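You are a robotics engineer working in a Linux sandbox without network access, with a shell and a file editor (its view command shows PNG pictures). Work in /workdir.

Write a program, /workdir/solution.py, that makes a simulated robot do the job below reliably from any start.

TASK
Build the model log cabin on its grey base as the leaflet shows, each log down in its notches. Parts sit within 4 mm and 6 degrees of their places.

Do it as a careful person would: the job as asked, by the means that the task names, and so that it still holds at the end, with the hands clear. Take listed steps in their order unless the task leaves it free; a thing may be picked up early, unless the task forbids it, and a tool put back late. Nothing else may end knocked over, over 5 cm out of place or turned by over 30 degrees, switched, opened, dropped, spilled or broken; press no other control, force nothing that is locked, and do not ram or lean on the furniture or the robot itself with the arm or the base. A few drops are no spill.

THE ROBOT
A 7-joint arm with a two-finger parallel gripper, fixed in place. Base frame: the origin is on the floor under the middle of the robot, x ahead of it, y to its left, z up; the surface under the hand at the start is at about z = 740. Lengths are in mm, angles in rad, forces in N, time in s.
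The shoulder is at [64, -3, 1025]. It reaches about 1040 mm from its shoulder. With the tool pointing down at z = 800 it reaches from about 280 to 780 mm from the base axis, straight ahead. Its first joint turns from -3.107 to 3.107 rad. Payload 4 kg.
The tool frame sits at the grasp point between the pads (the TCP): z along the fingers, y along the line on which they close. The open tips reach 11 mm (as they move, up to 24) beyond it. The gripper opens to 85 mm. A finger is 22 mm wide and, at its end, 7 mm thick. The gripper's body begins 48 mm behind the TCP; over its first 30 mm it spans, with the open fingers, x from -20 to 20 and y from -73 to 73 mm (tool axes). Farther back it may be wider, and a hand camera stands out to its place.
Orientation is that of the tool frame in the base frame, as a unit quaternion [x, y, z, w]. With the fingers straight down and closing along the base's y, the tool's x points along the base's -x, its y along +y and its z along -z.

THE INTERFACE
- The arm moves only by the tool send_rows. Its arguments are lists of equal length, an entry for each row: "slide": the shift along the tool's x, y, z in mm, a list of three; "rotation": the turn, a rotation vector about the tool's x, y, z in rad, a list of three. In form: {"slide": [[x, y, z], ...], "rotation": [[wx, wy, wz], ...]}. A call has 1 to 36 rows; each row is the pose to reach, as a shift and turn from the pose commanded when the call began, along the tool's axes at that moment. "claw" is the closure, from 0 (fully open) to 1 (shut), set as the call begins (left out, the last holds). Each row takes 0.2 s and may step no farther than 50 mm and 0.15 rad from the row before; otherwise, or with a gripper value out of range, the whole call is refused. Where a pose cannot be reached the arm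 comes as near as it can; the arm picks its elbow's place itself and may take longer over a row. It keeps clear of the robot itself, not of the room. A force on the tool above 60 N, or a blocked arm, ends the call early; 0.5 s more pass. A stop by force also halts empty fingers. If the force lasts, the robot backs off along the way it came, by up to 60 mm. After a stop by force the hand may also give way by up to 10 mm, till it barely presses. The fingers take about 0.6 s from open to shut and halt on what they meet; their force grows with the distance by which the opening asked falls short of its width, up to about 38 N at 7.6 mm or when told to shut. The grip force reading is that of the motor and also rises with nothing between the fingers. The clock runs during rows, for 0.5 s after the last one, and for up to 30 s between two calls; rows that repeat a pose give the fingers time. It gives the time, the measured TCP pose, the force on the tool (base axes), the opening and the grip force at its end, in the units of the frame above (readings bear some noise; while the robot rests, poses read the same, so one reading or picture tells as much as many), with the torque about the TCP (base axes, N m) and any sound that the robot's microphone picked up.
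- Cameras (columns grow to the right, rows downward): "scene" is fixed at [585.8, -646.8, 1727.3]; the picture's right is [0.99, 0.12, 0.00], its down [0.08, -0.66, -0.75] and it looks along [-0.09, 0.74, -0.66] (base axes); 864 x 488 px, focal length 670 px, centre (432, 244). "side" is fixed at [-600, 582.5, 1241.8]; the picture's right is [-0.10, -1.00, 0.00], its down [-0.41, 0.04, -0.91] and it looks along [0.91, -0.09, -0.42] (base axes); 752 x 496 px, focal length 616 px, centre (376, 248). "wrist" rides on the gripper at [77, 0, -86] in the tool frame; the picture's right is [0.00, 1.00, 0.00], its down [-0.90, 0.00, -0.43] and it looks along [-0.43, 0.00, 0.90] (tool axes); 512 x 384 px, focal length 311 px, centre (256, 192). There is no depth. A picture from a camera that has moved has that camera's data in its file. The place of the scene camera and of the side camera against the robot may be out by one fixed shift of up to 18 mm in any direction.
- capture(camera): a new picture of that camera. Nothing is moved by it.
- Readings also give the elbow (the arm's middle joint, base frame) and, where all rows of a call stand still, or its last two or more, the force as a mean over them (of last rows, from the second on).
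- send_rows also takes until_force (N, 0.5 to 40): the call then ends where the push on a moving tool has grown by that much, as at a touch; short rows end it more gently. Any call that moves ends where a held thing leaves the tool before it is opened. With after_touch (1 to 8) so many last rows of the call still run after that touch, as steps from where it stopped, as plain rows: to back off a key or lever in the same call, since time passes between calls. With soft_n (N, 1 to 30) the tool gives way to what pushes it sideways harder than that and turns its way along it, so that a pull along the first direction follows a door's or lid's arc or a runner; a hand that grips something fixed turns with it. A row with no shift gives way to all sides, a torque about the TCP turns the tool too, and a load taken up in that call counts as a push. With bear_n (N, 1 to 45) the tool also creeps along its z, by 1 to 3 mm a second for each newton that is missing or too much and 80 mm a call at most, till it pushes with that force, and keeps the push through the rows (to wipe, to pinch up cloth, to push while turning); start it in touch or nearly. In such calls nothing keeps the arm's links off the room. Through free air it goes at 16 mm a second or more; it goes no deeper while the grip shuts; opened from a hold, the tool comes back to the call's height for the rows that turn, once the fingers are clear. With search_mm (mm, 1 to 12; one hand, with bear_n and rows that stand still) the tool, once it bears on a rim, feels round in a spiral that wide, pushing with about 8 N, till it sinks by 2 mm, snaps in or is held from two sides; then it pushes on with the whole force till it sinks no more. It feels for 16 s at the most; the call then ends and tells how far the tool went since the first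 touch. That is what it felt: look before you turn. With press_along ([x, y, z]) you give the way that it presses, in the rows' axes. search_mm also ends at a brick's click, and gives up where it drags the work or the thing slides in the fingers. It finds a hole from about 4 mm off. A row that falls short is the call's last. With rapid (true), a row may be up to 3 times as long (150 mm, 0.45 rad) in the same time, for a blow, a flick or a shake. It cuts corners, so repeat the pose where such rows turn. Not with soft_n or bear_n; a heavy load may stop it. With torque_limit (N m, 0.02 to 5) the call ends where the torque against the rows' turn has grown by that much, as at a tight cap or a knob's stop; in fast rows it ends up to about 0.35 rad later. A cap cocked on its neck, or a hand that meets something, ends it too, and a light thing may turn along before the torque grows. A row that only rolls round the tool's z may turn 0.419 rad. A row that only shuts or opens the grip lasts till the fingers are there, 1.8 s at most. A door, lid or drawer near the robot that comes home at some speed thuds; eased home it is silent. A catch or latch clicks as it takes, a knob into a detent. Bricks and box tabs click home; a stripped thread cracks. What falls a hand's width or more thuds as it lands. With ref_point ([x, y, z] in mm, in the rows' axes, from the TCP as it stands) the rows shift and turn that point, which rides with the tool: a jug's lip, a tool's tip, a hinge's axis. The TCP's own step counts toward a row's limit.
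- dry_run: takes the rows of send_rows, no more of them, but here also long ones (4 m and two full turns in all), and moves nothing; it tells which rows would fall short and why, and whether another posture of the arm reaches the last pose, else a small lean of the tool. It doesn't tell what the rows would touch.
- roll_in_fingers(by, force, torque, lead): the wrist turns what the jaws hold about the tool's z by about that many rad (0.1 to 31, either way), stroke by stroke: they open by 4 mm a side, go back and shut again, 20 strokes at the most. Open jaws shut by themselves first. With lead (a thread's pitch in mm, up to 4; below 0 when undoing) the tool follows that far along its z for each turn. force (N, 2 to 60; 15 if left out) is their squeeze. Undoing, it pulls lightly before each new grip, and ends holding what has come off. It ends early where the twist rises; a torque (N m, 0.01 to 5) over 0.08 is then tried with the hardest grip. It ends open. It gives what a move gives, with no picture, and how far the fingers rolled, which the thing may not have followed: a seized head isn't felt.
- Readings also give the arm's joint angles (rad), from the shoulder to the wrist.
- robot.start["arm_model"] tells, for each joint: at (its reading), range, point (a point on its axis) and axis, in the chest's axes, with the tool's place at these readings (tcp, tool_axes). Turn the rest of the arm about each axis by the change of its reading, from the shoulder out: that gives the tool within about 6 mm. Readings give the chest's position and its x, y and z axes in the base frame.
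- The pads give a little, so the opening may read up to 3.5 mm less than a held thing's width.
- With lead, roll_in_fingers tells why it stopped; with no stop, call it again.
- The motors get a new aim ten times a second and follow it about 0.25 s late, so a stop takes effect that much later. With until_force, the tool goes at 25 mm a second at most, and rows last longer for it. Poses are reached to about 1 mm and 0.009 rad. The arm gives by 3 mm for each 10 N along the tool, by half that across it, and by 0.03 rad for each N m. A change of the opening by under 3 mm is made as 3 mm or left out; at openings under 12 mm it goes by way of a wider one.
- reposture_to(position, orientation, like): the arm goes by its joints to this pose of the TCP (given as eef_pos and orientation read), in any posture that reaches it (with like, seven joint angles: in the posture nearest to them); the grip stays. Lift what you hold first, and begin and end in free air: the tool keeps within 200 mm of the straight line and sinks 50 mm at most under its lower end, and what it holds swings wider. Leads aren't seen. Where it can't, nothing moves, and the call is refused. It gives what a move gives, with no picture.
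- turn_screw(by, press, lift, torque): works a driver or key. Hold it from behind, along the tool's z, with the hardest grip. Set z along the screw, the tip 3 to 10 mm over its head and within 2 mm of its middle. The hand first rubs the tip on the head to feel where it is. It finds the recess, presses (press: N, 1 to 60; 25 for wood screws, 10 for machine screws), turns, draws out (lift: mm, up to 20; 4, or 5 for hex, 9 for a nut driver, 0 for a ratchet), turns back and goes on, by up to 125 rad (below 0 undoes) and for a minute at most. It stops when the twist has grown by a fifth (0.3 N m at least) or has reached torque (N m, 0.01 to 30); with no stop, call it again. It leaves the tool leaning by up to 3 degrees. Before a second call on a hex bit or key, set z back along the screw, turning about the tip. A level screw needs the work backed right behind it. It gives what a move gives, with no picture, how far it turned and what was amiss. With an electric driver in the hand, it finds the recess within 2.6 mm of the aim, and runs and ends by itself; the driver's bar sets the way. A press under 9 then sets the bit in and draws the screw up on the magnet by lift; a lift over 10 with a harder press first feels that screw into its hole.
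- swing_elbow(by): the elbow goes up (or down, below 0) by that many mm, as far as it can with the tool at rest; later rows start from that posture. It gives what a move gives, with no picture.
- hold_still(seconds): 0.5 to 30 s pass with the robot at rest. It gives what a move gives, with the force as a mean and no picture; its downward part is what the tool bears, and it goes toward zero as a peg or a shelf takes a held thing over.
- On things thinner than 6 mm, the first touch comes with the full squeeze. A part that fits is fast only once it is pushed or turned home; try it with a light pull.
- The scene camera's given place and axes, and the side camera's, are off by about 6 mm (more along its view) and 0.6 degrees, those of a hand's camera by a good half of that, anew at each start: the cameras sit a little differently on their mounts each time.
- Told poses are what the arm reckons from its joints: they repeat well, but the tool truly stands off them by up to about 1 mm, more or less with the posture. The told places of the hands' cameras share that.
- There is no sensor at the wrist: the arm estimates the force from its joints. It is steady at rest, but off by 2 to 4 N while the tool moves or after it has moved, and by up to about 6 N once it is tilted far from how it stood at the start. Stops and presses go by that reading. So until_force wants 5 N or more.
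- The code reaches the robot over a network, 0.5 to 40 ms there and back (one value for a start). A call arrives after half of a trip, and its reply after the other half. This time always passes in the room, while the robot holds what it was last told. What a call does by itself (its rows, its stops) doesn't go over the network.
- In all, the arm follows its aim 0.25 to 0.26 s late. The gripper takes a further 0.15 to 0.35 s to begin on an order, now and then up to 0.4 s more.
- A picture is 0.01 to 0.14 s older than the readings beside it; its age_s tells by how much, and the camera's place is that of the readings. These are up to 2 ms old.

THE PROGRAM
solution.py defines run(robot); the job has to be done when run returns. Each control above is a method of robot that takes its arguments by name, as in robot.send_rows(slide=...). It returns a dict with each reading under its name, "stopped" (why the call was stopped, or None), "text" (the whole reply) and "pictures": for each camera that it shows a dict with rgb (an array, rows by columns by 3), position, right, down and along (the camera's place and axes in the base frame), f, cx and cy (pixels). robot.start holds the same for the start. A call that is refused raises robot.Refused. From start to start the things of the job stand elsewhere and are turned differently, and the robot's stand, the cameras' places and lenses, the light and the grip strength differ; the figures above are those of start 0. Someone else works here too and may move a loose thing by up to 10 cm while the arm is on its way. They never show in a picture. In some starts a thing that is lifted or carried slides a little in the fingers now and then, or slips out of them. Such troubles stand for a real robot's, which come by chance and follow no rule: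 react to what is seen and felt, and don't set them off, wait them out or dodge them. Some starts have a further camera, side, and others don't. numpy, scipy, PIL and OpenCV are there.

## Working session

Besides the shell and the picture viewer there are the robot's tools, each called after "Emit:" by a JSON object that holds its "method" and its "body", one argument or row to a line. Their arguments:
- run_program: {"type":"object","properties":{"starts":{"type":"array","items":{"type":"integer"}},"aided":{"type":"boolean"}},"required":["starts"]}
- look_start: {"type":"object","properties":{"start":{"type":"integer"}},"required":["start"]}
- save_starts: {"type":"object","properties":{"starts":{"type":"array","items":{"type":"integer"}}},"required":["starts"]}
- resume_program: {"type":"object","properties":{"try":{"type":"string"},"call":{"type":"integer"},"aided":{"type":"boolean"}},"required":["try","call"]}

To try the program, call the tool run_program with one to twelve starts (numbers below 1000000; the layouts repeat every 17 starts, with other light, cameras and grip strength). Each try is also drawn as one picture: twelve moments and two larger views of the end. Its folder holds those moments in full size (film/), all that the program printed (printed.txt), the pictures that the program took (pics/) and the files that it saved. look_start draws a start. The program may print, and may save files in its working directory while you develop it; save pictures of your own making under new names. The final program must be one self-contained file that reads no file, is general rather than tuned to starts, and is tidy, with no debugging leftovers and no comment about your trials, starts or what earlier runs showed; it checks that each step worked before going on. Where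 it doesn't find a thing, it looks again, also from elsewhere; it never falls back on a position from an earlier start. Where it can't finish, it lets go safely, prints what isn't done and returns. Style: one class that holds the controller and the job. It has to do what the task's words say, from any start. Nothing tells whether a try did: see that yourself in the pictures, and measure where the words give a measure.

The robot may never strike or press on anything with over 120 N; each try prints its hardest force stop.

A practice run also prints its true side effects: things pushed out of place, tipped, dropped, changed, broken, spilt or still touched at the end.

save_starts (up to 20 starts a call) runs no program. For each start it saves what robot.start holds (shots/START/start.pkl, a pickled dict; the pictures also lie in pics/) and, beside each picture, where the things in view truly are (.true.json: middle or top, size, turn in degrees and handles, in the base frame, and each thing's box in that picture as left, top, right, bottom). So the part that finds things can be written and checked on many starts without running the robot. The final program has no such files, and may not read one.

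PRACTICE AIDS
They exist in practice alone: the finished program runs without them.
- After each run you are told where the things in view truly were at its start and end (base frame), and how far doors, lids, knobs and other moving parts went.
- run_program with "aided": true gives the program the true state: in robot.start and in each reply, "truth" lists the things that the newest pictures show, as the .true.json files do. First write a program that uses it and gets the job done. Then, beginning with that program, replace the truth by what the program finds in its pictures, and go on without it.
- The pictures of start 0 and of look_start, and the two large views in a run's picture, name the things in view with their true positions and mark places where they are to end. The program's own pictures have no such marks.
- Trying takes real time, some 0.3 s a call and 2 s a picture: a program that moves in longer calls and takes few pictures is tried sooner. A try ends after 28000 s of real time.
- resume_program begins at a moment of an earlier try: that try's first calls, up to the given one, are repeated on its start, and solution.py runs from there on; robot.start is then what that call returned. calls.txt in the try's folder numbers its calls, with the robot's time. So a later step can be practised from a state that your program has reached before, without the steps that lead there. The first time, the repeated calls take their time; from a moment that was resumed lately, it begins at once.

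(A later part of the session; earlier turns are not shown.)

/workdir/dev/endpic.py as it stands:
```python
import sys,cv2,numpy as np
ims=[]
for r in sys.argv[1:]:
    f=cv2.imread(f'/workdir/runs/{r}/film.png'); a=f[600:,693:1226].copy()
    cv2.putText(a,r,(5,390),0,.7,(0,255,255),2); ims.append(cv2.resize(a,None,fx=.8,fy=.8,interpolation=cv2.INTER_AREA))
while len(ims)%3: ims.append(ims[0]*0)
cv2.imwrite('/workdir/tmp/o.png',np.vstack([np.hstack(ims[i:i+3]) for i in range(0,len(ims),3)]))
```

View /workdir/tmp/o.png

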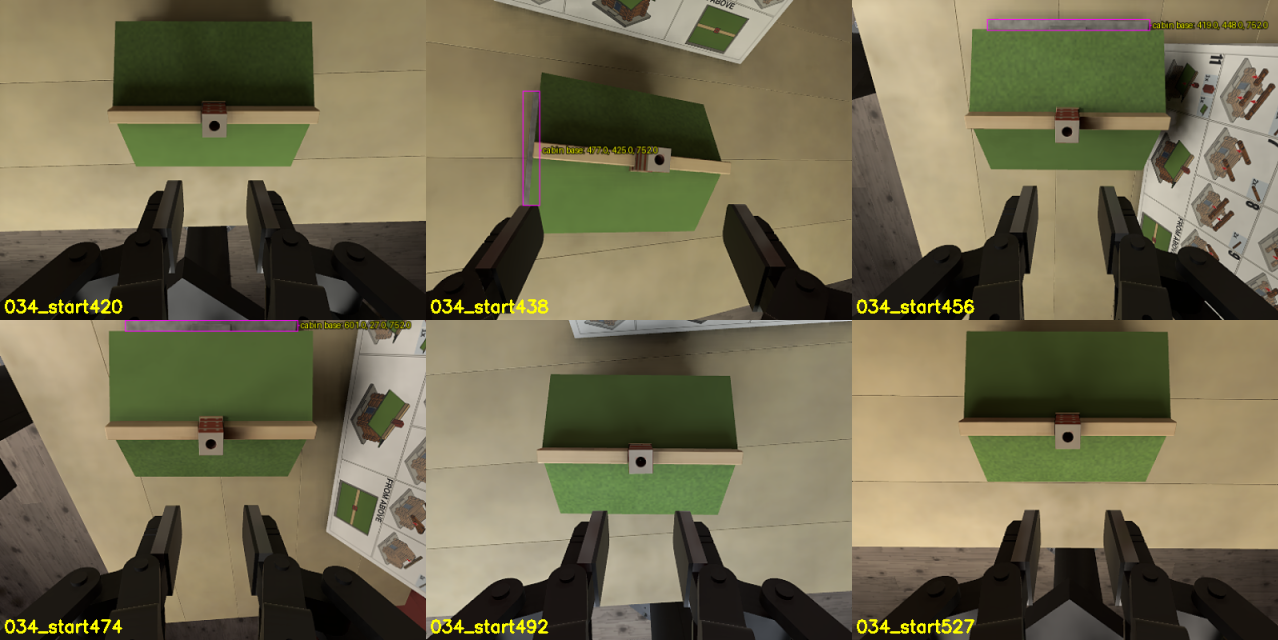

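View /workdir/tmp/e0.png

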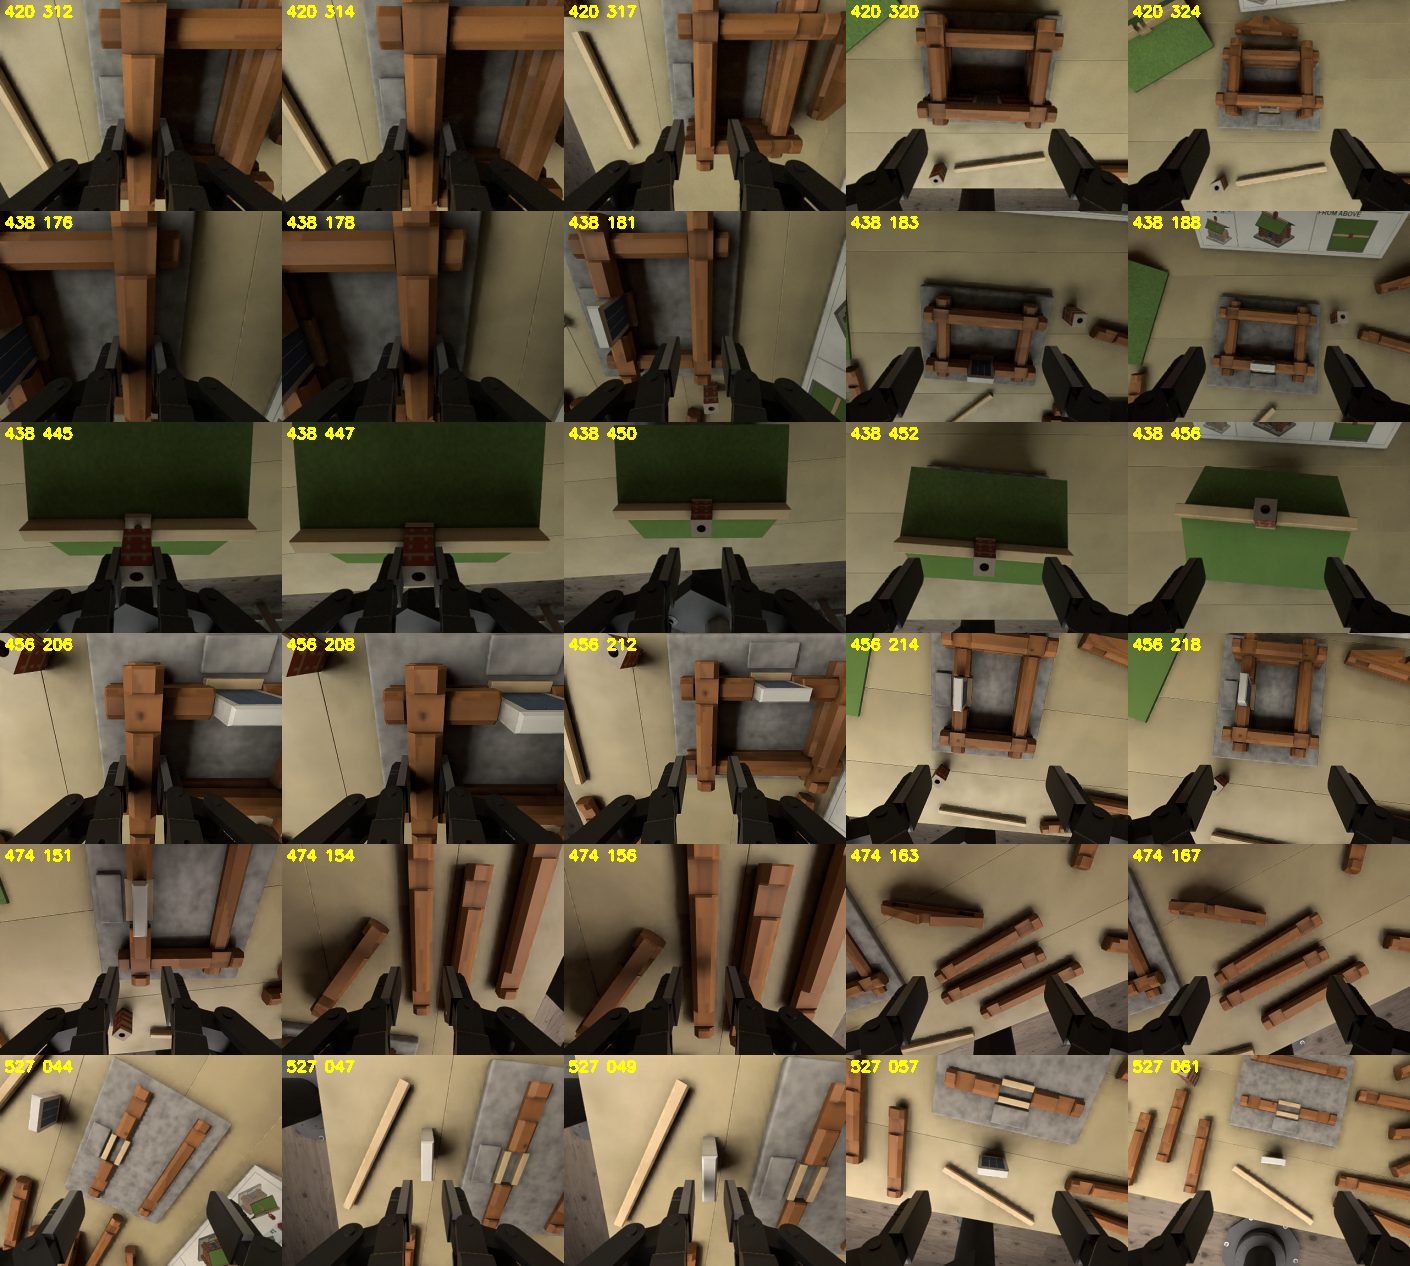

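View /workdir/tmp/e1.png

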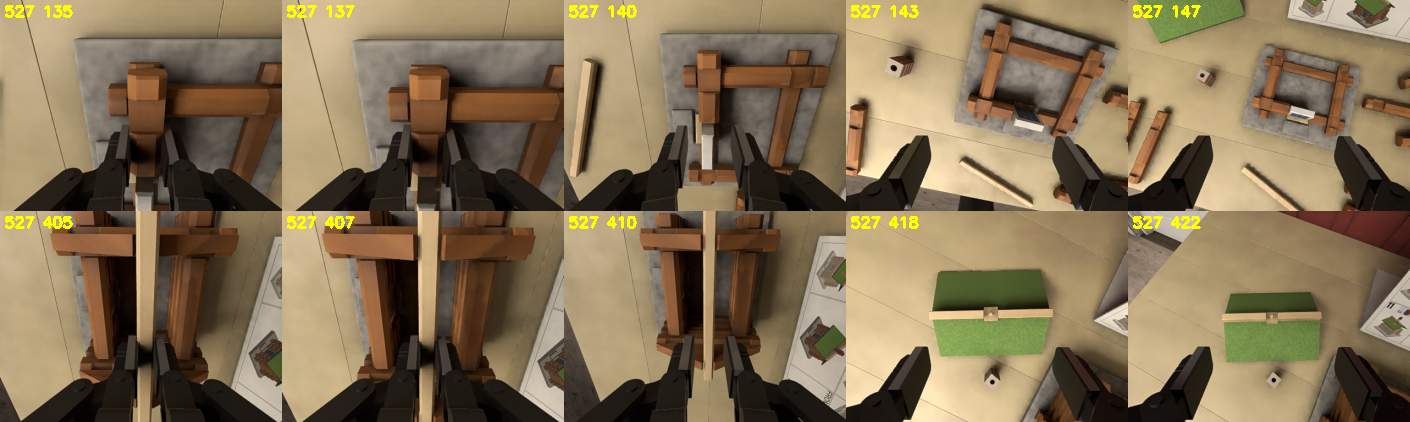

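```bash
cd /workdir && sed -n 135,150p runs/034_start474/calls.txt; echo; sed -n 28,48p runs/034_start527/calls.txt; sed -n 1,400p src/e_look.py
```

```text
135 236.9 s capture
136 239.4 s send_rows
137 240.7 s send_rows
138 241.9 s send_rows
139 243.4 s send_rows
140 247.7 s send_rows
141 247.8 s capture
142 250.5 s send_rows
143 250.6 s capture
144 253.2 s send_rows
145 253.2 s capture
146 255.8 s send_rows
147 255.8 s capture
148 278.0 s send_rows
149 278.1 s capture
150 280.4 s send_rows

28 48.2 s capture
29 49.8 s swing_elbow
30 52.9 s send_rows
31 53.0 s capture
32 56.4 s send_rows
33 56.4 s capture
34 59.6 s send_rows
35 59.6 s capture
36 62.8 s send_rows
37 62.9 s capture
38 95.8 s send_rows
39 95.8 s capture
40 98.1 s send_rows
41 98.1 s capture
42 100.5 s send_rows
43 101.8 s send_rows
44 103.0 s send_rows
45 104.6 s send_rows
46 109.4 s send_rows
47 109.4 s capture
48 112.2 s send_rows

    # ------------------------------------------------------------ looking

    def take_in(self, picture):
        """The view for a wrist picture, whose finely told place also refines the tool's."""
        view = make_view(picture, self.reading['opening'], self.mount, self.lens)
        self.bias = view.hand.T[:3, 3] - self.reading['eef_pos']
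        if self.tint is not None:
            view.colours = colours(view, self.tint)
        return view

    def look(self):
        return self.take_in(self.robot.capture(camera='wrist')['pictures']['wrist'])

    def viewpoint(self, target, distance, turn=0.0, tilt=0.0, aside=0.0):
        """The tool pose from which the camera sees the target in its middle; with no tilts, from straight above."""
        return (flat(*target, self.bearing(target) + turn) @ turned(aside, tilt) @ pose((0, 0, distance))
                @ DOWN @ turned(z=PI / 2) @ inv(MOUNT))

    def look_from(self, ways):
        """A list with the view from the first of the tool poses that the arm can take with room to spare."""
        for T in ways:
            if np.isfinite(self.strain(T)) and self.clearance(T, 30, 85) > 25:
                return [] if self.travel(T, 85) else [self.look()]
        return []

    def look_round(self, target, distance=280):
        """Views of a spot from four sides."""
        views = []
        for tilt, aside in ((0.35, 0), (0, 0.38), (-0.35, 0), (0, -0.38)):
            views += self.look_from(self.viewpoint(target, distance + more, 0, tilt + lean, aside)
                                    for lean in TILTS for more in (0, 70))
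        return views

    def work_bearings(self):
        """Between which bearings the scene camera shows brown things at the table's height."""
        picture = self.robot.capture(camera='scene')['pictures']['scene']
        tones = np.log(np.asarray(picture['rgb'], np.float32) + 10)
        brown = (tones[..., 0] - tones[..., 1] > 0.3) & (tones[..., 1] - tones[..., 2] > 0.3)
        row, column = np.nonzero(cv2.erode(brown.astype(np.uint8), np.ones((2, 2))))
        rays = picture['along'] + (np.outer(column - picture['cx'], picture['right'])
                                   + np.outer(row - picture['cy'], picture['down'])) / picture['f']
        spots = picture['position'] + rays * (TABLE + 15 - picture['position'][2]) / rays[:, 2:] - self.shoulder
        spots = spots[(norm(spots[:, :2]) > 280) & (norm(spots[:, :2]) < 950)]
        if len(spots) < 200:
            return self.polar(self.aim)[1] + np.array([-1.3, 1.3])
        return np.percentile(np.arctan2(spots[:, 1], spots[:, 0]), (1, 99))

    def survey(self, margin=0.0, radii=(490, 730)):
        """Views from above, on arcs over the table."""
        low, high = self.bearings + (-margin, margin)
        bearings = np.linspace(low, high, int((high - low) / 0.3) + 2)
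        if self.polar(self.aim)[1] > bearings.mean():
            bearings = bearings[::-1]
        self.straighten()
        views = []
        for radius in radii:
            for bearing in bearings:
                ways = [self.viewpoint(self.on_table(radius, bearing), 430, 0, tilt) for tilt in TILTS]
                self.raise_elbow()
                self.send(self.path([min(ways, key=lambda T: np.isinf(self.strain(T)))]))
                views.append(self.look())
            bearings = bearings[::-1]
        return views

    def find_table(self, views):
        """Takes the table's tint and outline from the views."""
        self.tint = table_tint(views)
        for view in views:
            view.colours = colours(view, self.tint)
        plan = make_plan(views, [], self.level)
        bare = cv2.blur((plan_view(plan, WARM, 0) > 0.2) * 1.0, (15, 15)) > 0.6
        _, labels, stats, _ = cv2.connectedComponentsWithStats(bare.astype(np.uint8))
        if len(stats) < 2:
            raise RuntimeError('no table is to be seen')
        cells = np.argwhere(labels == 1 + stats[1:, cv2.CC_STAT_AREA].argmax())[:, ::-1]
        self.outline = cv2.convexHull((plan.corner + cells * plan.step).astype(np.float32))[:, 0]

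    def inside(self, point):
        """How far a point lies within the table's edge."""
        return cv2.pointPolygonTest(self.outline, (float(point[0]), float(point[1])), True)

    def missing(self, kind):
        return KINDS[kind].count - sum(x.kind == kind for x in self.things)

    def off_leaflet(self, kind, T):
        """Whether what looks like a part is surely no bit of the leaflet."""
        sheet = [x for x in self.things if x.kind == 'leaflet' and KINDS[kind].colour == COOL]
        return gap(shape_of(kind), T, sheet, 30) >= 30

    def plausible(self, part):
        """Whether a find is clear of all known things, and is not one that came to nothing before."""
        again = part.doubtful and any(x.kind == part.kind and apart(x.T, part.T)[0] < 15 for x in self.phantoms)
        return gap(part.shape, part.T, self.others()) > -3 and self.off_leaflet(part.kind, part.T) and not again

    def guesses(self, views, kind, fallen):
        """Yields rough poses at which the views may show a missing part."""
        sort, plan = KINDS[kind], make_plan(views, self.others(), self.level)
        turns = [way.turn for way in sort.rests if way.cost != 4] if fallen and len(sort.twins) == 1 else [turned()]
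        for turn in turns:
            poses = (T for T in candidates(kind, turn, plan, self.outline, fallen) if self.off_leaflet(kind, T))
            yield from itertools.islice(poses, 2 * self.missing(kind) + 8)
            if fallen and self.sought and self.sought.kind == kind and self.by_cabin(self.sought):
                yield from traces(self.sought, turn, plan, self.others())

    def finds(self, views, kind, fallen):
        """Fits a missing part at each guess, and scores it by edges and colours; from 1 on it counts as seen."""
        sort, others, found = KINDS[kind], self.others(), []
        fallen = fallen and bool(sort.rests)
        twins = sort.twins if fallen else sort.twins[sort.twins[:, 2, 2] > 0.9]
        spread = play(kind, 4) * (1 if fallen else (1.5, 1.5, 0.12, 0, 0, 1.5))
        for T in self.guesses(views, kind, fallen):
            near = sorted(views, key=lambda view: norm(view.eye[:2, 3] - T[:2, 3]))[:6]
            for twin, yaw in itertools.product(twins if fallen else twins[:1], both_ways(0, sort.vague)):
                start = thing(kind, flat(*T[:3, 3], yaw) @ flat(*-T[:3, 3]) @ T @ twin)
                if fallen and kind == 'roof':
                    onto_colour(near, start)
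                for rounds in (1, 2):
                    part = thing(kind, start.T, twins)
                    fit(near, [part], others, spread * rounds / 2, rounds=rounds)
                    sharp = agreement(near, part, others)[0]
                    score = sharp * contrast(near, part, others) / sort.least
                    found.append(Record(part=part, views=near, score=score, rank=score * sharp))
        self.note('tried', kind, *[round(x.score, 1) for x in sorted(found, key=lambda find: -find.rank)[:16:2]])
        return found

    def accept(self, views, finds, least):
        """Adds the best finds to the known things, as long as their kinds are missing."""
        for find in sorted(finds, key=lambda find: -find.rank):
            find.part.doubtful = find.score < 1.5
            if (find.score > least and self.missing(find.part.kind) and self.plausible(find.part)
                    and not outdone(find.views, find.part, self.others())):
                self.things.append(find.part)
                self.tell_apart(views, find.part)
                self.note('found', find.part, find.score, find.part.T[:3, 3], find.part.T[2, :3])

    def detect(self, views, kinds, fallen=False):
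        """Adds the missing parts that the views show, standing on the table or in any way they may have fallen.

        Where several kinds share a colour, the sure finds go first, and then the doubtful ones of all compete.
        """
        for _, group in itertools.groupby(kinds, key=lambda kind: KINDS[kind].colour):
            wanted = list(filter(self.missing, group))
            for kind in wanted if len(wanted) > 1 else ():
                self.accept(views, self.finds(views, kind, fallen), 1.5)
            self.accept(views, sum((self.finds(views, kind, fallen) for kind in filter(self.missing, wanted)), []), 1)

    def seat_camera(self, views):
        """Looks at the base from several sides and works out how the camera really sits on the hand."""
        close = []
        for turn, distance in ((-1.9, 250), (-1.0, 300), (0, 230), (1.0, 260), (1.9, 290)):
            close += self.look_from(self.viewpoint(self.base.T[:3, 3], distance, turn * share, tilt)
                                    for share in (1, 0.8, 0.6) for tilt in (0.45, 0.3, 0.15, 0.6, 0))
        useful = close + sorted(views, key=lambda view: norm(view.eye[:2, 3] - self.base.T[:2, 3]))[:5]
        for _ in range(2):
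            self.lens = calibrate(useful, self.base, self.lens)
            for view in views + close:
                set_lens(view, self.lens)
        self.level = self.base.T[2, 3]
        return close

    def take_stock(self):
        """Finds the table, the base and all parts, and calibrates the wrist camera."""
        self.bearings = self.work_bearings()
        views = []
        for margin, radii in ((0, (490, 730)), (0.5, (430, 600, 770))):
            views += self.survey(margin, radii)
            self.find_table(views)
            self.detect(views, ('base', 'leaflet', 'roof'))
            if not self.missing('base'):
                break
        else:
            raise RuntimeError('the base is not to be found')
        self.base = next(x for x in self.things if x.kind == 'base')
        views += self.seat_camera(views)
        self.find_table(views)
        self.things, self.base.place = [self.base], np.eye(4)
        self.detect(views, KINDS)

    # ------------------------------------------------------------ keeping track

    def cabin(self):
        return [x for x in self.things if x.place is not None]

    def loose(self, kind=None):
        return [x for x in self.others() if x.place is None and x.kind != 'leaflet' and kind in (None, x.kind)]

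    def built(self, step):
        return [slot for slot in self.slots if slot.step == step and slot.part]

    def next_slot(self):
        return next((slot for slot in self.slots if not slot.part), None)

    def by_cabin(self, part, reach=40):
        """Whether a part is that near the cabin, or would be if it fell."""
        poses = part.T, resting(part.kind, part.T, self.level)
        return any(gap(part.shape, T, self.cabin(), reach) < reach for T in poses)

    def forget(self, part):
        """Gives up a part's pose; it will be looked for round there."""
        self.things = [x for x in self.things if x is not part]
        self.lost.append(part)
        if part.doubtful:
            self.phantoms.append(part)

    def tell_apart(self, views, part):
        """Keeps, of the poses that look nearly the same, the one that all views so far bear out best."""
        if len(part.twins) > 1:
            others, rivals = self.others(part), [thing(part.kind, part.T @ twin) for twin in part.twins]
            for rival in rivals:
                fit(views, [rival], others, play(part.kind, 1), rounds=0)
            part.votes += [evidence(views, [rival], others) for rival in rivals]
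            best = part.votes.argmax()
            if apart(part.T, rivals[best].T)[1] > 0.4:
                part.T, part.twins = rivals[best].T, inv(part.twins[best]) @ part.twins

    def in_view(self, views, part, share=0.5):
        return agreement(views, part, self.others(part))[1] > share * len(part.shape.points)

    def confirm(self, views, part, strictness=0.9):
        """Refits a loose part; tells whether it is still there, or None if the views don't show enough of it."""
        others, before = self.others(part), part.T
        if not self.in_view(views, part, 0.3):
            return None
        spread, results = np.array([2, 2, 0.5, 0.004, 0.004, 2.5 / part.shape.radius]), []
        for rounds in (1, 0):
            seen = thing(part.kind, before)
            fit(views, [seen], others, spread, flat(*before[:3, 3]), rounds)
            results.append((presence(views, seen, others), seen.T))
        part.T = max(results, key=lambda result: result[0])[1]
        self.tell_apart(views, part)
        if presence(views, part, others) < strictness * KINDS[part.kind].least:
            part.T = before
            return False
        return True

    def review(self, views, target=None):
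        """Checks the loose parts against new views, the target most strictly, and forgets those that are gone."""
        for part in self.loose():
            there = self.confirm(views, part, 0.9 if part is target or len(views) > 1 else 0.55)
            if there and part is target and part.doubtful:
                there = bool(agreement(views, part, self.others(part))[0] > max(KINDS[part.kind].sure, 0.3))
                part.doubtful = not there
            if there is False:
                self.forget(part)

    def recall(self, views):
        """Adopts a missing part if the views show it in the next place on the cabin."""
        slot = self.next_slot()
        if slot and self.missing(slot.kind):
            part = thing(slot.kind, self.goal(slot))
            if self.in_view(views, part):
                self.adopt(views, part, slot, 0 if contrast(views, part, self.others()) > 0.1 else 0.42)

    def search(self, views):
        """Looks in the views for what is missing, on the cabin and anywhere else."""
        self.review(views)
        self.recall(views)
        self.detect(views, KINDS, fallen=True)

    def find_missing(self):
        """Looks for parts that aren't where they were: first round their last places, then everywhere."""
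        for _ in range(5):
            self.lost = [x for x in self.lost if self.missing(x.kind)]
            if self.lost:
                part = self.sought = self.lost.pop()
                height = max(x.T[2, 3] for x in self.cabin()) if self.by_cabin(part) else self.level
                self.search(self.look_round(np.r_[part.T[:2, 3], (height + self.level) / 2 + 10]))
        self.sought = None
        for margin, radii, last in ((0.15, (430, 600, 770), False), (0.5, (400, 520, 680), True)):
            slot = self.next_slot()
            stuck = slot and not self.loose(slot.kind)
            if stuck or slot and sum(map(self.missing, KINDS)) > self.unseen:
                views = self.survey(margin, radii)
                brown = [x for x in self.loose() if KINDS[x.kind].colour == BROWN]
                self.things = self.others(*(x for x in brown if x.doubtful or stuck and last))
                self.search(views)
        self.lost, self.unseen = [], sum(map(self.missing, KINDS))

    def see_held(self, view, roll=0.0):
        """Measures how the part sits in the fingers and takes it out of the view. Returns how well it fits there."""
        part, tool = self.held.part, view.hand.T
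        part.T = tool @ self.held.taken
        refit([view], [part], self.others() + [view.hand], (0.8, 0.5, 0.3, 0.015, 0.004, 0.005),
              (1 + 5 * abs(tool[2, 0]), 0.6, 6, 0.04 + roll, 0.07, self.held.width / 1500),
              tool @ pose((0, 0, finger_tip(self.reading['opening']) - 8)))
        self.held.seat = inv(tool) @ part.T
        score = agreement([view], part, self.others() + [view.hand])[0]
        self.note(' held', score, twist(inv(self.held.taken) @ self.held.seat))
        if roll or apart(self.held.taken, self.held.seat)[0] > 4:
            self.held.taken = self.held.seat
        view.open = view.open * (cv2.dilate(silhouette(view, [part]), np.ones((7, 7))) == 0)
        return score

    def move_cabin(self, T):
        """Takes the cabin to stand level at a pose, and returns that."""
        upright = flat(*T[:2, 3], self.level, yaw_of(T))
        for part in self.cabin():
            part.T = upright @ part.place
        return upright

    def see_cabin(self, views, step=0):
        """Measures where the cabin stands and where the parts of one step sit on it. False if it is seen gone."""
        cabin, others, upright = self.cabin(), self.others(), self.move_cabin(self.base.T)
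        shown = sum(len(edges.pixel) for edges in all_edges(views, cabin, others))
        if shown > 150:
            refit(views, cabin, others, (0.7, 0.7, 0.5, 0.002, 0.002, 0.004), (2, 2, 0.6, 0.002, 0.002, 0.015), upright)
        self.note(' cabin', twist(inv(upright) @ self.base.T), evidence(views, cabin, others, 0) / (shown + 1e-9), shown)
        if shown > 150 and evidence(views, cabin, others, 0.27) < 0:
            self.move_cabin(upright)
            return False
        for part in (slot.part for slot in self.built(step)):
            fit(views, [part], others, play(part.kind, 0.4) * (1, 1, 0, 0, 0, 1), rounds=0)
            part.place = inv(self.base.T) @ part.T
        return True

    def find_cabin(self, views):
        """Finds the cabin again after it has been pushed away."""
        cabin, start, found = self.cabin(), self.base.T, []
        for x, y in itertools.product(both_ways(0, 35, 70), repeat=2):
            upright = self.move_cabin(flat(x, y, 0) @ start)
            fit(views, cabin, self.others(), np.array([12, 12, 0, 0, 0, 0.12]), upright, rounds=2)
            found.append((evidence(views, cabin, self.others()), self.base.T))
        self.move_cabin(max(found, key=lambda pair: pair[0])[1])

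    def goal(self, slot):
        """Where a part belongs: at its place, drawn a little toward the parts below where these sit off theirs."""
        below = self.built(slot.step - 1)
        if slot.kind == 'chimney':
            return self.base.T @ below[0].part.place @ inv(below[0].meant) @ slot.place
        wire, rows, offsets = apply(slot.place, shape_of(slot.kind).wire), [np.diag([0.1, 0.1, 10])], [np.zeros(3)]
        for lower in below:
            touch = wire[depth(lower.part.shape, apply(inv(lower.place), wire)) > -2.5]
            if len(touch):
                x, y = touch.mean(0)[:2] - slot.place[:2, 3]
                rows.append([(1, 0, -y), (0, 1, x)])
                offsets.append((apply(lower.part.place @ inv(lower.meant), touch) - touch).mean(0)[:2])
        pull = 0.4 * np.linalg.lstsq(np.vstack(rows), np.concatenate(offsets), rcond=None)[0]
        x, y, yaw = np.clip(pull, (-1, -1, -0.012), (1, 1, 0.012))
        return self.base.T @ flat(x, y, 0) @ slot.place @ turned(z=yaw)

    def sits(self, views, part, slot, least=0):
        """Measures a part on the cabin, and tells whether it is down in a place."""
        others, goal = self.others(part), self.goal(slot)
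        start = min((goal @ A for A in KINDS[part.kind].alike), key=lambda T: apart(T, part.T)[1])
        seen = thing(part.kind, start)
        refit(views, [seen], others, play(part.kind, 1), play(part.kind, 3), start)
        error = apply(seen.T, part.shape.corners) - apply(start, part.shape.corners)
        score = agreement(views, seen, others)[0]
        self.note('sits', part, score, twist(inv(start) @ seen.T), np.abs(error[:, 2]).max())
        if score < max(least, KINDS[part.kind].sure) or max(np.abs(error[:, 2]).max(), norm(error.mean(0))) > 2.8:
            return False
        seen.T = start
        fit(views, [seen], others, play(part.kind, 1.5) * (1, 1, 0, 0, 0, 1), flat(*start[:3, 3]))
        part.T, part.place = seen.T, inv(self.base.T) @ seen.T
        slot.meant = slot.place @ inv(goal) @ start
        return apart(start, seen.T)[1] < 0.07

    def adopt(self, views, part, slot, least=0):
        """Makes a part that sits in a place part of the cabin. Tells whether it does."""
        self.see_cabin(views)
        if self.sits(views, part, slot, least):
            slot.part, self.things = part, self.others(part) + [part]
        else:
            part.place = None
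        return slot.part is part

    def inspect(self):
        """Looks at the cabin from all round; uppermost parts that are seen to have left their places are given up."""
        for _ in range(3):
            views = self.look_round(np.r_[self.base.T[:2, 3], max(x.T[2, 3] for x in self.cabin())], 250)
            if self.see_cabin(views):
                break
            self.find_cabin(views)
        self.shaken = False
        self.recall(views)
        for slot in self.slots[::-1]:
            part = slot.part
            if part and gap(part.shape, flat(0, 0, 6) @ part.T, self.others(part)) > -2:
                if self.in_view(views, part) and not self.sits(views, part, slot):
                    slot.part, self.shaken = None, True
                    self.forget(part)
```

Emit:
{"method": "run_program", "body": {
  "starts": [90001,731552,48213,265987,512340,888123]
}}

```text
start 90001: the program ran to its end; ended at 648 s after 384 calls; force stops 0; side effects: none; picture: runs/035_start90001/film.png
truly, at the start (base frame, mm): cabin base middle [709.0, 25.0, 752.0], turned -4.0 degrees; cabin door middle [528.0, -94.0, 767.0], turned -108.0 degrees; cross log middle [529.0, 166.0, 751.0], turned 0.0 degrees; cross log middle [541.0, 226.0, 751.0], turned 174.0 degrees; long log middle [450.0, -279.0, 751.0], turned -88.0 degrees; short log middle [485.0, -441.0, 751.0], turned -57.0 degrees; short log middle [614.0, -470.0, 751.0], turned -108.0 degrees; cross log middle [550.0, 281.0, 751.0], turned -8.0 degrees; cross log middle [548.0, 358.0, 751.0], turned 168.0 degrees; long log middle [503.0, -252.0, 751.0], turned -91.0 degrees; short log middle [724.0, -321.0, 751.0], turned 99.0 degrees; short log middle [499.0, -569.0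, 751.0], turned 174.0 degrees; cross log middle [486.0, 529.0, 751.0], turned -46.0 degrees; cross log middle [625.0, 523.0, 751.0], turned -114.0 degrees; long log middle [578.0, -298.0, 751.0], turned -90.0 degrees; long log middle [627.0, -274.0, 751.0], turned -86.0 degrees
truly, at the end (base frame, mm): cabin base middle [709.0, 25.0, 752.0], turned -4.0 degrees; cabin door middle [705.0, -17.0, 781.0], turned 176.0 degrees; cross log middle [640.0, 36.0, 765.0], turned 86.0 degrees; cross log middle [779.0, 25.0, 765.0], turned -95.0 degrees; long log middle [713.0, 79.0, 820.0], turned -4.0 degrees; short log middle [765.0, -22.0, 776.0], turned -4.0 degrees; short log middle [646.0, -12.0, 798.0], turned 175.0 degrees; cross log middle [639.0, 36.0, 787.0], turned 86.0 degrees; cross log middle [779.0, 26.0, 787.0], turned -94.0 degrees; long log middle [712.0, 79.0, 798.0], turned -4.0 degrees; short log middle [647.0, -12.0, 776.0], turned 175.0 degrees; short log middle [765.0, -21.0, 798.0], turned -5.0 degrees; cross log middle [779.0, 26.0, 809.0], turned -94.0 degrees; cross log middle [639.0, 37.0, 809.0], turned -94.0 degrees; long log middle [706.0, -17.0, 820.0], turned -4.0 degrees; long log middle [713.0, 79.0, 776.0], turned -4.0 degrees
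The cabin is built.

start 731552: the program ran to its end; ended at 699 s after 413 calls; force stops 0; side effects: none; picture: runs/035_start731552/film.png
truly, at the start (base frame, mm): cabin base middle [562.0, 102.0, 752.0], turned -97.0 degrees; cabin door middle [426.0, -9.0, 767.0], turned -100.0 degrees; cross log middle [389.0, 210.0, 751.0], turned -63.0 degrees; cross log middle [438.0, 333.0, 751.0], turned 0.0 degrees; long log middle [380.0, -111.0, 751.0], turned -90.0 degrees; short log middle [375.0, -355.0, 751.0], turned -23.0 degrees; short log middle [566.0, -316.0, 751.0], turned 115.0 degrees; cross log middle [416.0, 382.0, 751.0], turned 3.0 degrees; cross log middle [410.0, 474.0, 751.0], turned -28.0 degrees; long log middle [422.0, -150.0, 751.0], turned -90.0 degrees; short log middle [468.0, -232.0, 751.0], turned -82.0 degrees; short log middle [726.0, 5.0, 751.0], turned -104.0 degrees; cross log middle [613.0, 528.0, 751.0], turned -34.0 degrees; cross log middle [483.0, 609.0, 751.0], turned 78.0 degrees; long log middle [577.0, -140.0, 751.0], turned -93.0 degrees; long log middle [524.0, -149.0, 751.0], turned -96.0 degrees
truly, at the end (base frame, mm): cabin base middle [562.0, 102.0, 752.0], turned -97.0 degrees; cabin door middle [521.0, 107.0, 781.0], turned -97.0 degrees; cross log middle [577.0, 172.0, 765.0], turned 174.0 degrees; cross log middle [561.0, 33.0, 765.0], turned -7.0 degrees; long log middle [520.0, 108.0, 820.0], turned 84.0 degrees; short log middle [514.0, 48.0, 798.0], turned -96.0 degrees; short log middle [514.0, 48.0, 776.0], turned -96.0 degrees; cross log middle [577.0, 171.0, 787.0], turned -6.0 degrees; cross log middle [561.0, 33.0, 787.0], turned -6.0 degrees; long log middle [616.0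, 97.0, 820.0], turned 84.0 degrees; short log middle [528.0, 166.0, 798.0], turned 83.0 degrees; short log middle [528.0, 167.0, 776.0], turned 84.0 degrees; cross log middle [560.0, 33.0, 809.0], turned -6.0 degrees; cross log middle [576.0, 172.0, 809.0], turned -6.0 degrees; long log middle [616.0, 97.0, 776.0], turned 83.0 degrees; long log middle [616.0, 97.0, 798.0], turned 84.0 degrees
The cabin is built.

start 48213: the program ran to its end; ended at 657 s after 400 calls; force stops 0; side effects: none; picture: runs/035_start48213/film.png
truly, at the start (base frame, mm): cabin base middle [492.0, 355.0, 752.0], turned -39.0 degrees; cabin door middle [368.0, 245.0, 767.0], turned -73.0 degrees; cross log middle [216.0, 674.0, 751.0], turned 146.0 degrees; cross log middle [230.0, 354.0, 751.0], turned 67.0 degrees; long log middle [544.0, -34.0, 751.0], turned -52.0 degrees; short log middle [811.0, -115.0, 751.0], turned -153.0 degrees; short log middle [660.0, -115.0, 751.0], turned -159.0 degrees; cross log middle [176.0, 417.0, 751.0], turned 51.0 degrees; cross log middle [31.0, 640.0, 751.0], turned 176.0 degrees; long log middle [546.0, 51.0, 751.0], turned -45.0 degrees; short log middle [767.0, -38.0, 751.0], turned 53.0 degrees; short log middle [881.0, 6.0, 751.0], turned -13.0 degrees; cross log middle [127.0, 534.0, 751.0], turned 49.0 degrees; cross log middle [62.0, 543.0, 751.0], turned 45.0 degrees; long log middle [595.0, 87.0, 751.0], turned -43.0 degrees; long log middle [611.0, 134.0, 751.0], turned -43.0 degrees
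truly, at the end (base frame, mm): cabin base middle [492.0, 355.0, 752.0], turned -39.0 degrees; cabin door middle [465.0, 322.0, 781.0], turned 141.0 degrees; cross log middle [550.0, 316.0, 787.0], turned 51.0 degrees; cross log middle [441.0, 404.0, 765.0], turned 51.0 degrees; long log middle [525.0, 398.0, 820.0], turned -39.0 degrees; short log middle [512.0, 286.0, 798.0], turned -39.0 degrees; short log middle [511.0, 285.0, 776.0], turned -39.0 degrees; cross log middle [550.0, 316.0, 765.0], turned 51.0 degrees; cross log middle [550.0, 316.0, 809.0], turned 51.0 degrees; long log middle [465.0, 323.0, 820.0], turned -38.0 degrees; short log middle [419.0, 359.0, 776.0], turned 141.0 degrees; short log middle [419.0, 360.0, 798.0], turned 141.0 degrees; cross log middle [441.0, 404.0, 787.0], turned 52.0 degrees; cross log middle [441.0, 404.0, 809.0], turned 51.0 degrees; long log middle [526.0, 398.0, 798.0], turned -39.0 degrees; long log middle [525.0, 397.0, 776.0], turned -39.0 degrees
The cabin is built.

start 265987: the program ran to its end; ended at 725 s after 404 calls; force stops 0; side effects: none; picture: runs/035_start265987/film.png
truly, at the start (base frame, mm): cabin base middle [437.0, 513.0, 752.0], turned 150.0 degrees; cabin door middle [357.0, 307.0, 767.0], turned -22.0 degrees; cross log middle [170.0, 488.0, 751.0], turned 48.0 degrees; cross log middle [138.0, 528.0, 751.0], turned 40.0 degrees; long log middle [445.0, 140.0, 751.0], turned -45.0 degrees; short log middle [852.0, 225.0, 751.0], turned 136.0 degrees; short log middle [659.0, -7.0, 751.0], turned 82.0 degrees; cross log middle [82.0, 563.0, 751.0], turned 47.0 degrees; cross log middle [70.0, 617.0, 751.0], turned 46.0 degrees; long log middle [475.0,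 192.0, 751.0], turned -45.0 degrees; short log middle [698.0, 231.0, 751.0], turned -38.0 degrees; short log middle [562.0, 28.0, 751.0], turned -72.0 degrees; cross log middle [8.0, 645.0, 751.0], turned 33.0 degrees; cross log middle [-54.0, 760.0, 751.0], turned -25.0 degrees; long log middle [529.0, 231.0, 751.0], turned -48.0 degrees; long log middle [552.0, 269.0, 751.0], turned -45.0 degrees
truly, at the end (base frame, mm): cabin base middle [437.0, 513.0, 752.0], turned 150.0 degrees; cabin door middle [458.0, 549.0, 781.0], turned -30.0 degrees; cross log middle [495.0, 473.0, 765.0], turned 60.0 degrees; cross log middle [374.0, 543.0, 765.0], turned 60.0 degrees; long log middle [411.0, 467.0, 798.0], turned -30.0 degrees; short log middle [407.0, 580.0, 798.0], turned 150.0 degrees; short log middle [511.0, 520.0, 798.0], turned -30.0 degrees; cross log middle [495.0, 473.0, 787.0], turned 60.0 degrees; cross log middle [374.0, 544.0, 787.0], turned 60.0 degrees; long log middle [411.0, 466.0, 776.0], turned -30.0 degrees; short log middle [510.0, 519.0, 776.0], turned -30.0 degrees; short log middle [407.0, 579.0, 776.0], turned 150.0 degrees; cross log middle [495.0, 473.0, 809.0], turned 60.0 degrees; cross log middle [374.0, 543.0, 809.0], turned -120.0 degrees; long log middle [458.0, 549.0, 820.0], turned -30.0 degrees; long log middle [410.0, 466.0, 820.0], turned -30.0 degrees
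The cabin is built.

start 512340: the program ran to its end; ended at 674 s after 393 calls; force stops 0; side effects: none; picture: runs/035_start512340/film.png
truly, at the start (base frame, mm): cabin base middle [636.0, 86.0, 752.0], turned -83.0 degrees; cabin door middle [484.0, -55.0, 767.0], turned -101.0 degrees; cross log middle [549.0, 267.0, 751.0], turned 0.0 degrees; cross log middle [494.0, 332.0, 751.0], turned 3.0 degrees; long log middle [376.0, -193.0, 751.0], turned 88.0 degrees; short log middle [541.0, -339.0, 751.0], turned 75.0 degrees; short log middle [802.0, -207.0, 751.0], turned 50.0 degrees; cross log middle [493.0, 395.0, 751.0], turned 0.0 degrees; cross log middle [474.0, 442.0, 751.0], turned -6.0 degrees; long log middle [467.0, -204.0, 751.0], turned -83.0 degrees; short log middle [641.0, -387.0, 751.0], turned 110.0 degrees; short log middle [413.0, -394.0, 751.0], turned 104.0 degrees; cross log middle [465.0, 645.0, 751.0], turned 28.0 degrees; cross log middle [486.0, 530.0, 751.0], turned 25.0 degrees; long log middle [526.0, -150.0, 751.0], turned -90.0 degrees; long log middle [588.0, -183.0, 751.0], turned -93.0 degrees
truly, at the end (base frame, mm): cabin base middle [636.0, 86.0, 752.0], turned -83.0 degrees; cabin door middle [594.0, 81.0, 781.0], turned -83.0 degrees; cross log middle [634.0, 156.0, 765.0], turned 7.0 degrees; cross log middle [650.0, 17.0, 765.0], turned 6.0 degrees; long log middle [689.0, 92.0, 820.0], turned -83.0 degrees; short log middle [601.0, 22.0, 776.0], turned -83.0 degrees; short log middle [601.0, 22.0, 798.0], turned -83.0 degrees; cross log middle [634.0, 155.0, 787.0], turned 6.0 degrees; cross log middle [650.0, 16.0, 787.0], turned 6.0 degrees; long log middle [594.0, 80.0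, 820.0], turned 97.0 degrees; short log middle [587.0, 139.0, 798.0], turned 97.0 degrees; short log middle [587.0, 140.0, 776.0], turned 97.0 degrees; cross log middle [650.0, 16.0, 809.0], turned 7.0 degrees; cross log middle [633.0, 155.0, 809.0], turned 7.0 degrees; long log middle [689.0, 91.0, 776.0], turned 97.0 degrees; long log middle [690.0, 91.0, 798.0], turned 97.0 degrees
The cabin is built.

start 888123: the program ran to its end; ended at 767 s after 445 calls; force stops 0; side effects: none; picture: runs/035_start888123/film.png
truly, at the start (base frame, mm): cabin base middle [514.0, 468.0, 752.0], turned -47.0 degrees; cabin door middle [356.0, 328.0, 767.0], turned -40.0 degrees; cross log middle [297.0, 476.0, 751.0], turned 48.0 degrees; cross log middle [222.0, 488.0, 751.0], turned 52.0 degrees; long log middle [511.0, 152.0, 751.0], turned -46.0 degrees; short log middle [653.0, -11.0, 751.0], turned -120.0 degrees; short log middle [769.0, -41.0, 751.0], turned 56.0 degrees; cross log middle [47.0, 738.0, 751.0], turned -147.0 degrees; cross log middle [234.0, 634.0, 751.0], turned 47.0 degrees; long log middle [565.0, 167.0, 751.0], turned -39.0 degrees; short log middle [807.0, 32.0, 751.0], turned -40.0 degrees; short log middle [882.0, 133.0, 751.0], turned 28.0 degrees; cross log middle [192.0, 664.0, 751.0], turned 46.0 degrees; cross log middle [118.0, 658.0, 751.0], turned 45.0 degrees; long log middle [603.0, 209.0, 751.0], turned -44.0 degrees; long log middle [647.0, 229.0, 751.0], turned -46.0 degrees
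truly, at the end (base frame, mm): cabin base middle [514.0, 468.0, 752.0], turned -47.0 degrees; cabin door middle [483.0, 440.0, 781.0], turned 133.0 degrees; cross log middle [471.0, 524.0, 765.0], turned 43.0 degrees; cross log middle [566.0, 421.0, 765.0], turned 43.0 degrees; long log middle [553.0, 505.0, 798.0], turned 132.0 degrees; short log middle [443.0, 483.0, 776.0], turned 133.0 degrees; short log middle [523.0, 395.0, 798.0], turned -47.0 degrees; cross log middle [565.0, 421.0, 809.0], turned -137.0 degrees; cross log middle [471.0, 524.0, 787.0], turned 43.0 degrees; long log middle [554.0, 505.0, 776.0], turned -48.0 degrees; short log middle [443.0, 484.0, 798.0], turned 133.0 degrees; short log middle [524.0, 396.0, 776.0], turned -47.0 degrees; cross log middle [565.0, 421.0, 787.0], turned 43.0 degrees; cross log middle [471.0, 524.0, 809.0], turned 43.0 degrees; long log middle [483.0, 440.0, 820.0], turned 133.0 degrees; long log middle [553.0, 505.0, 820.0], turned 133.0 degrees
The cabin is built.
```

```bash
cd /workdir/dev && R=$(ls ../runs | grep ^035_); python endpic.py $R; rm -f ../tmp/e?.png; python events.py $R
```

```text
035_start265987 [('363', 4)]
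035_start48213 []
035_start512340 []
035_start731552 [('134', 4), ('180', 4), ('410', 4)]
035_start888123 [('369', 4), ('384', 4), ('399', 4), ('480', 4)]
035_start90001 []
8
```

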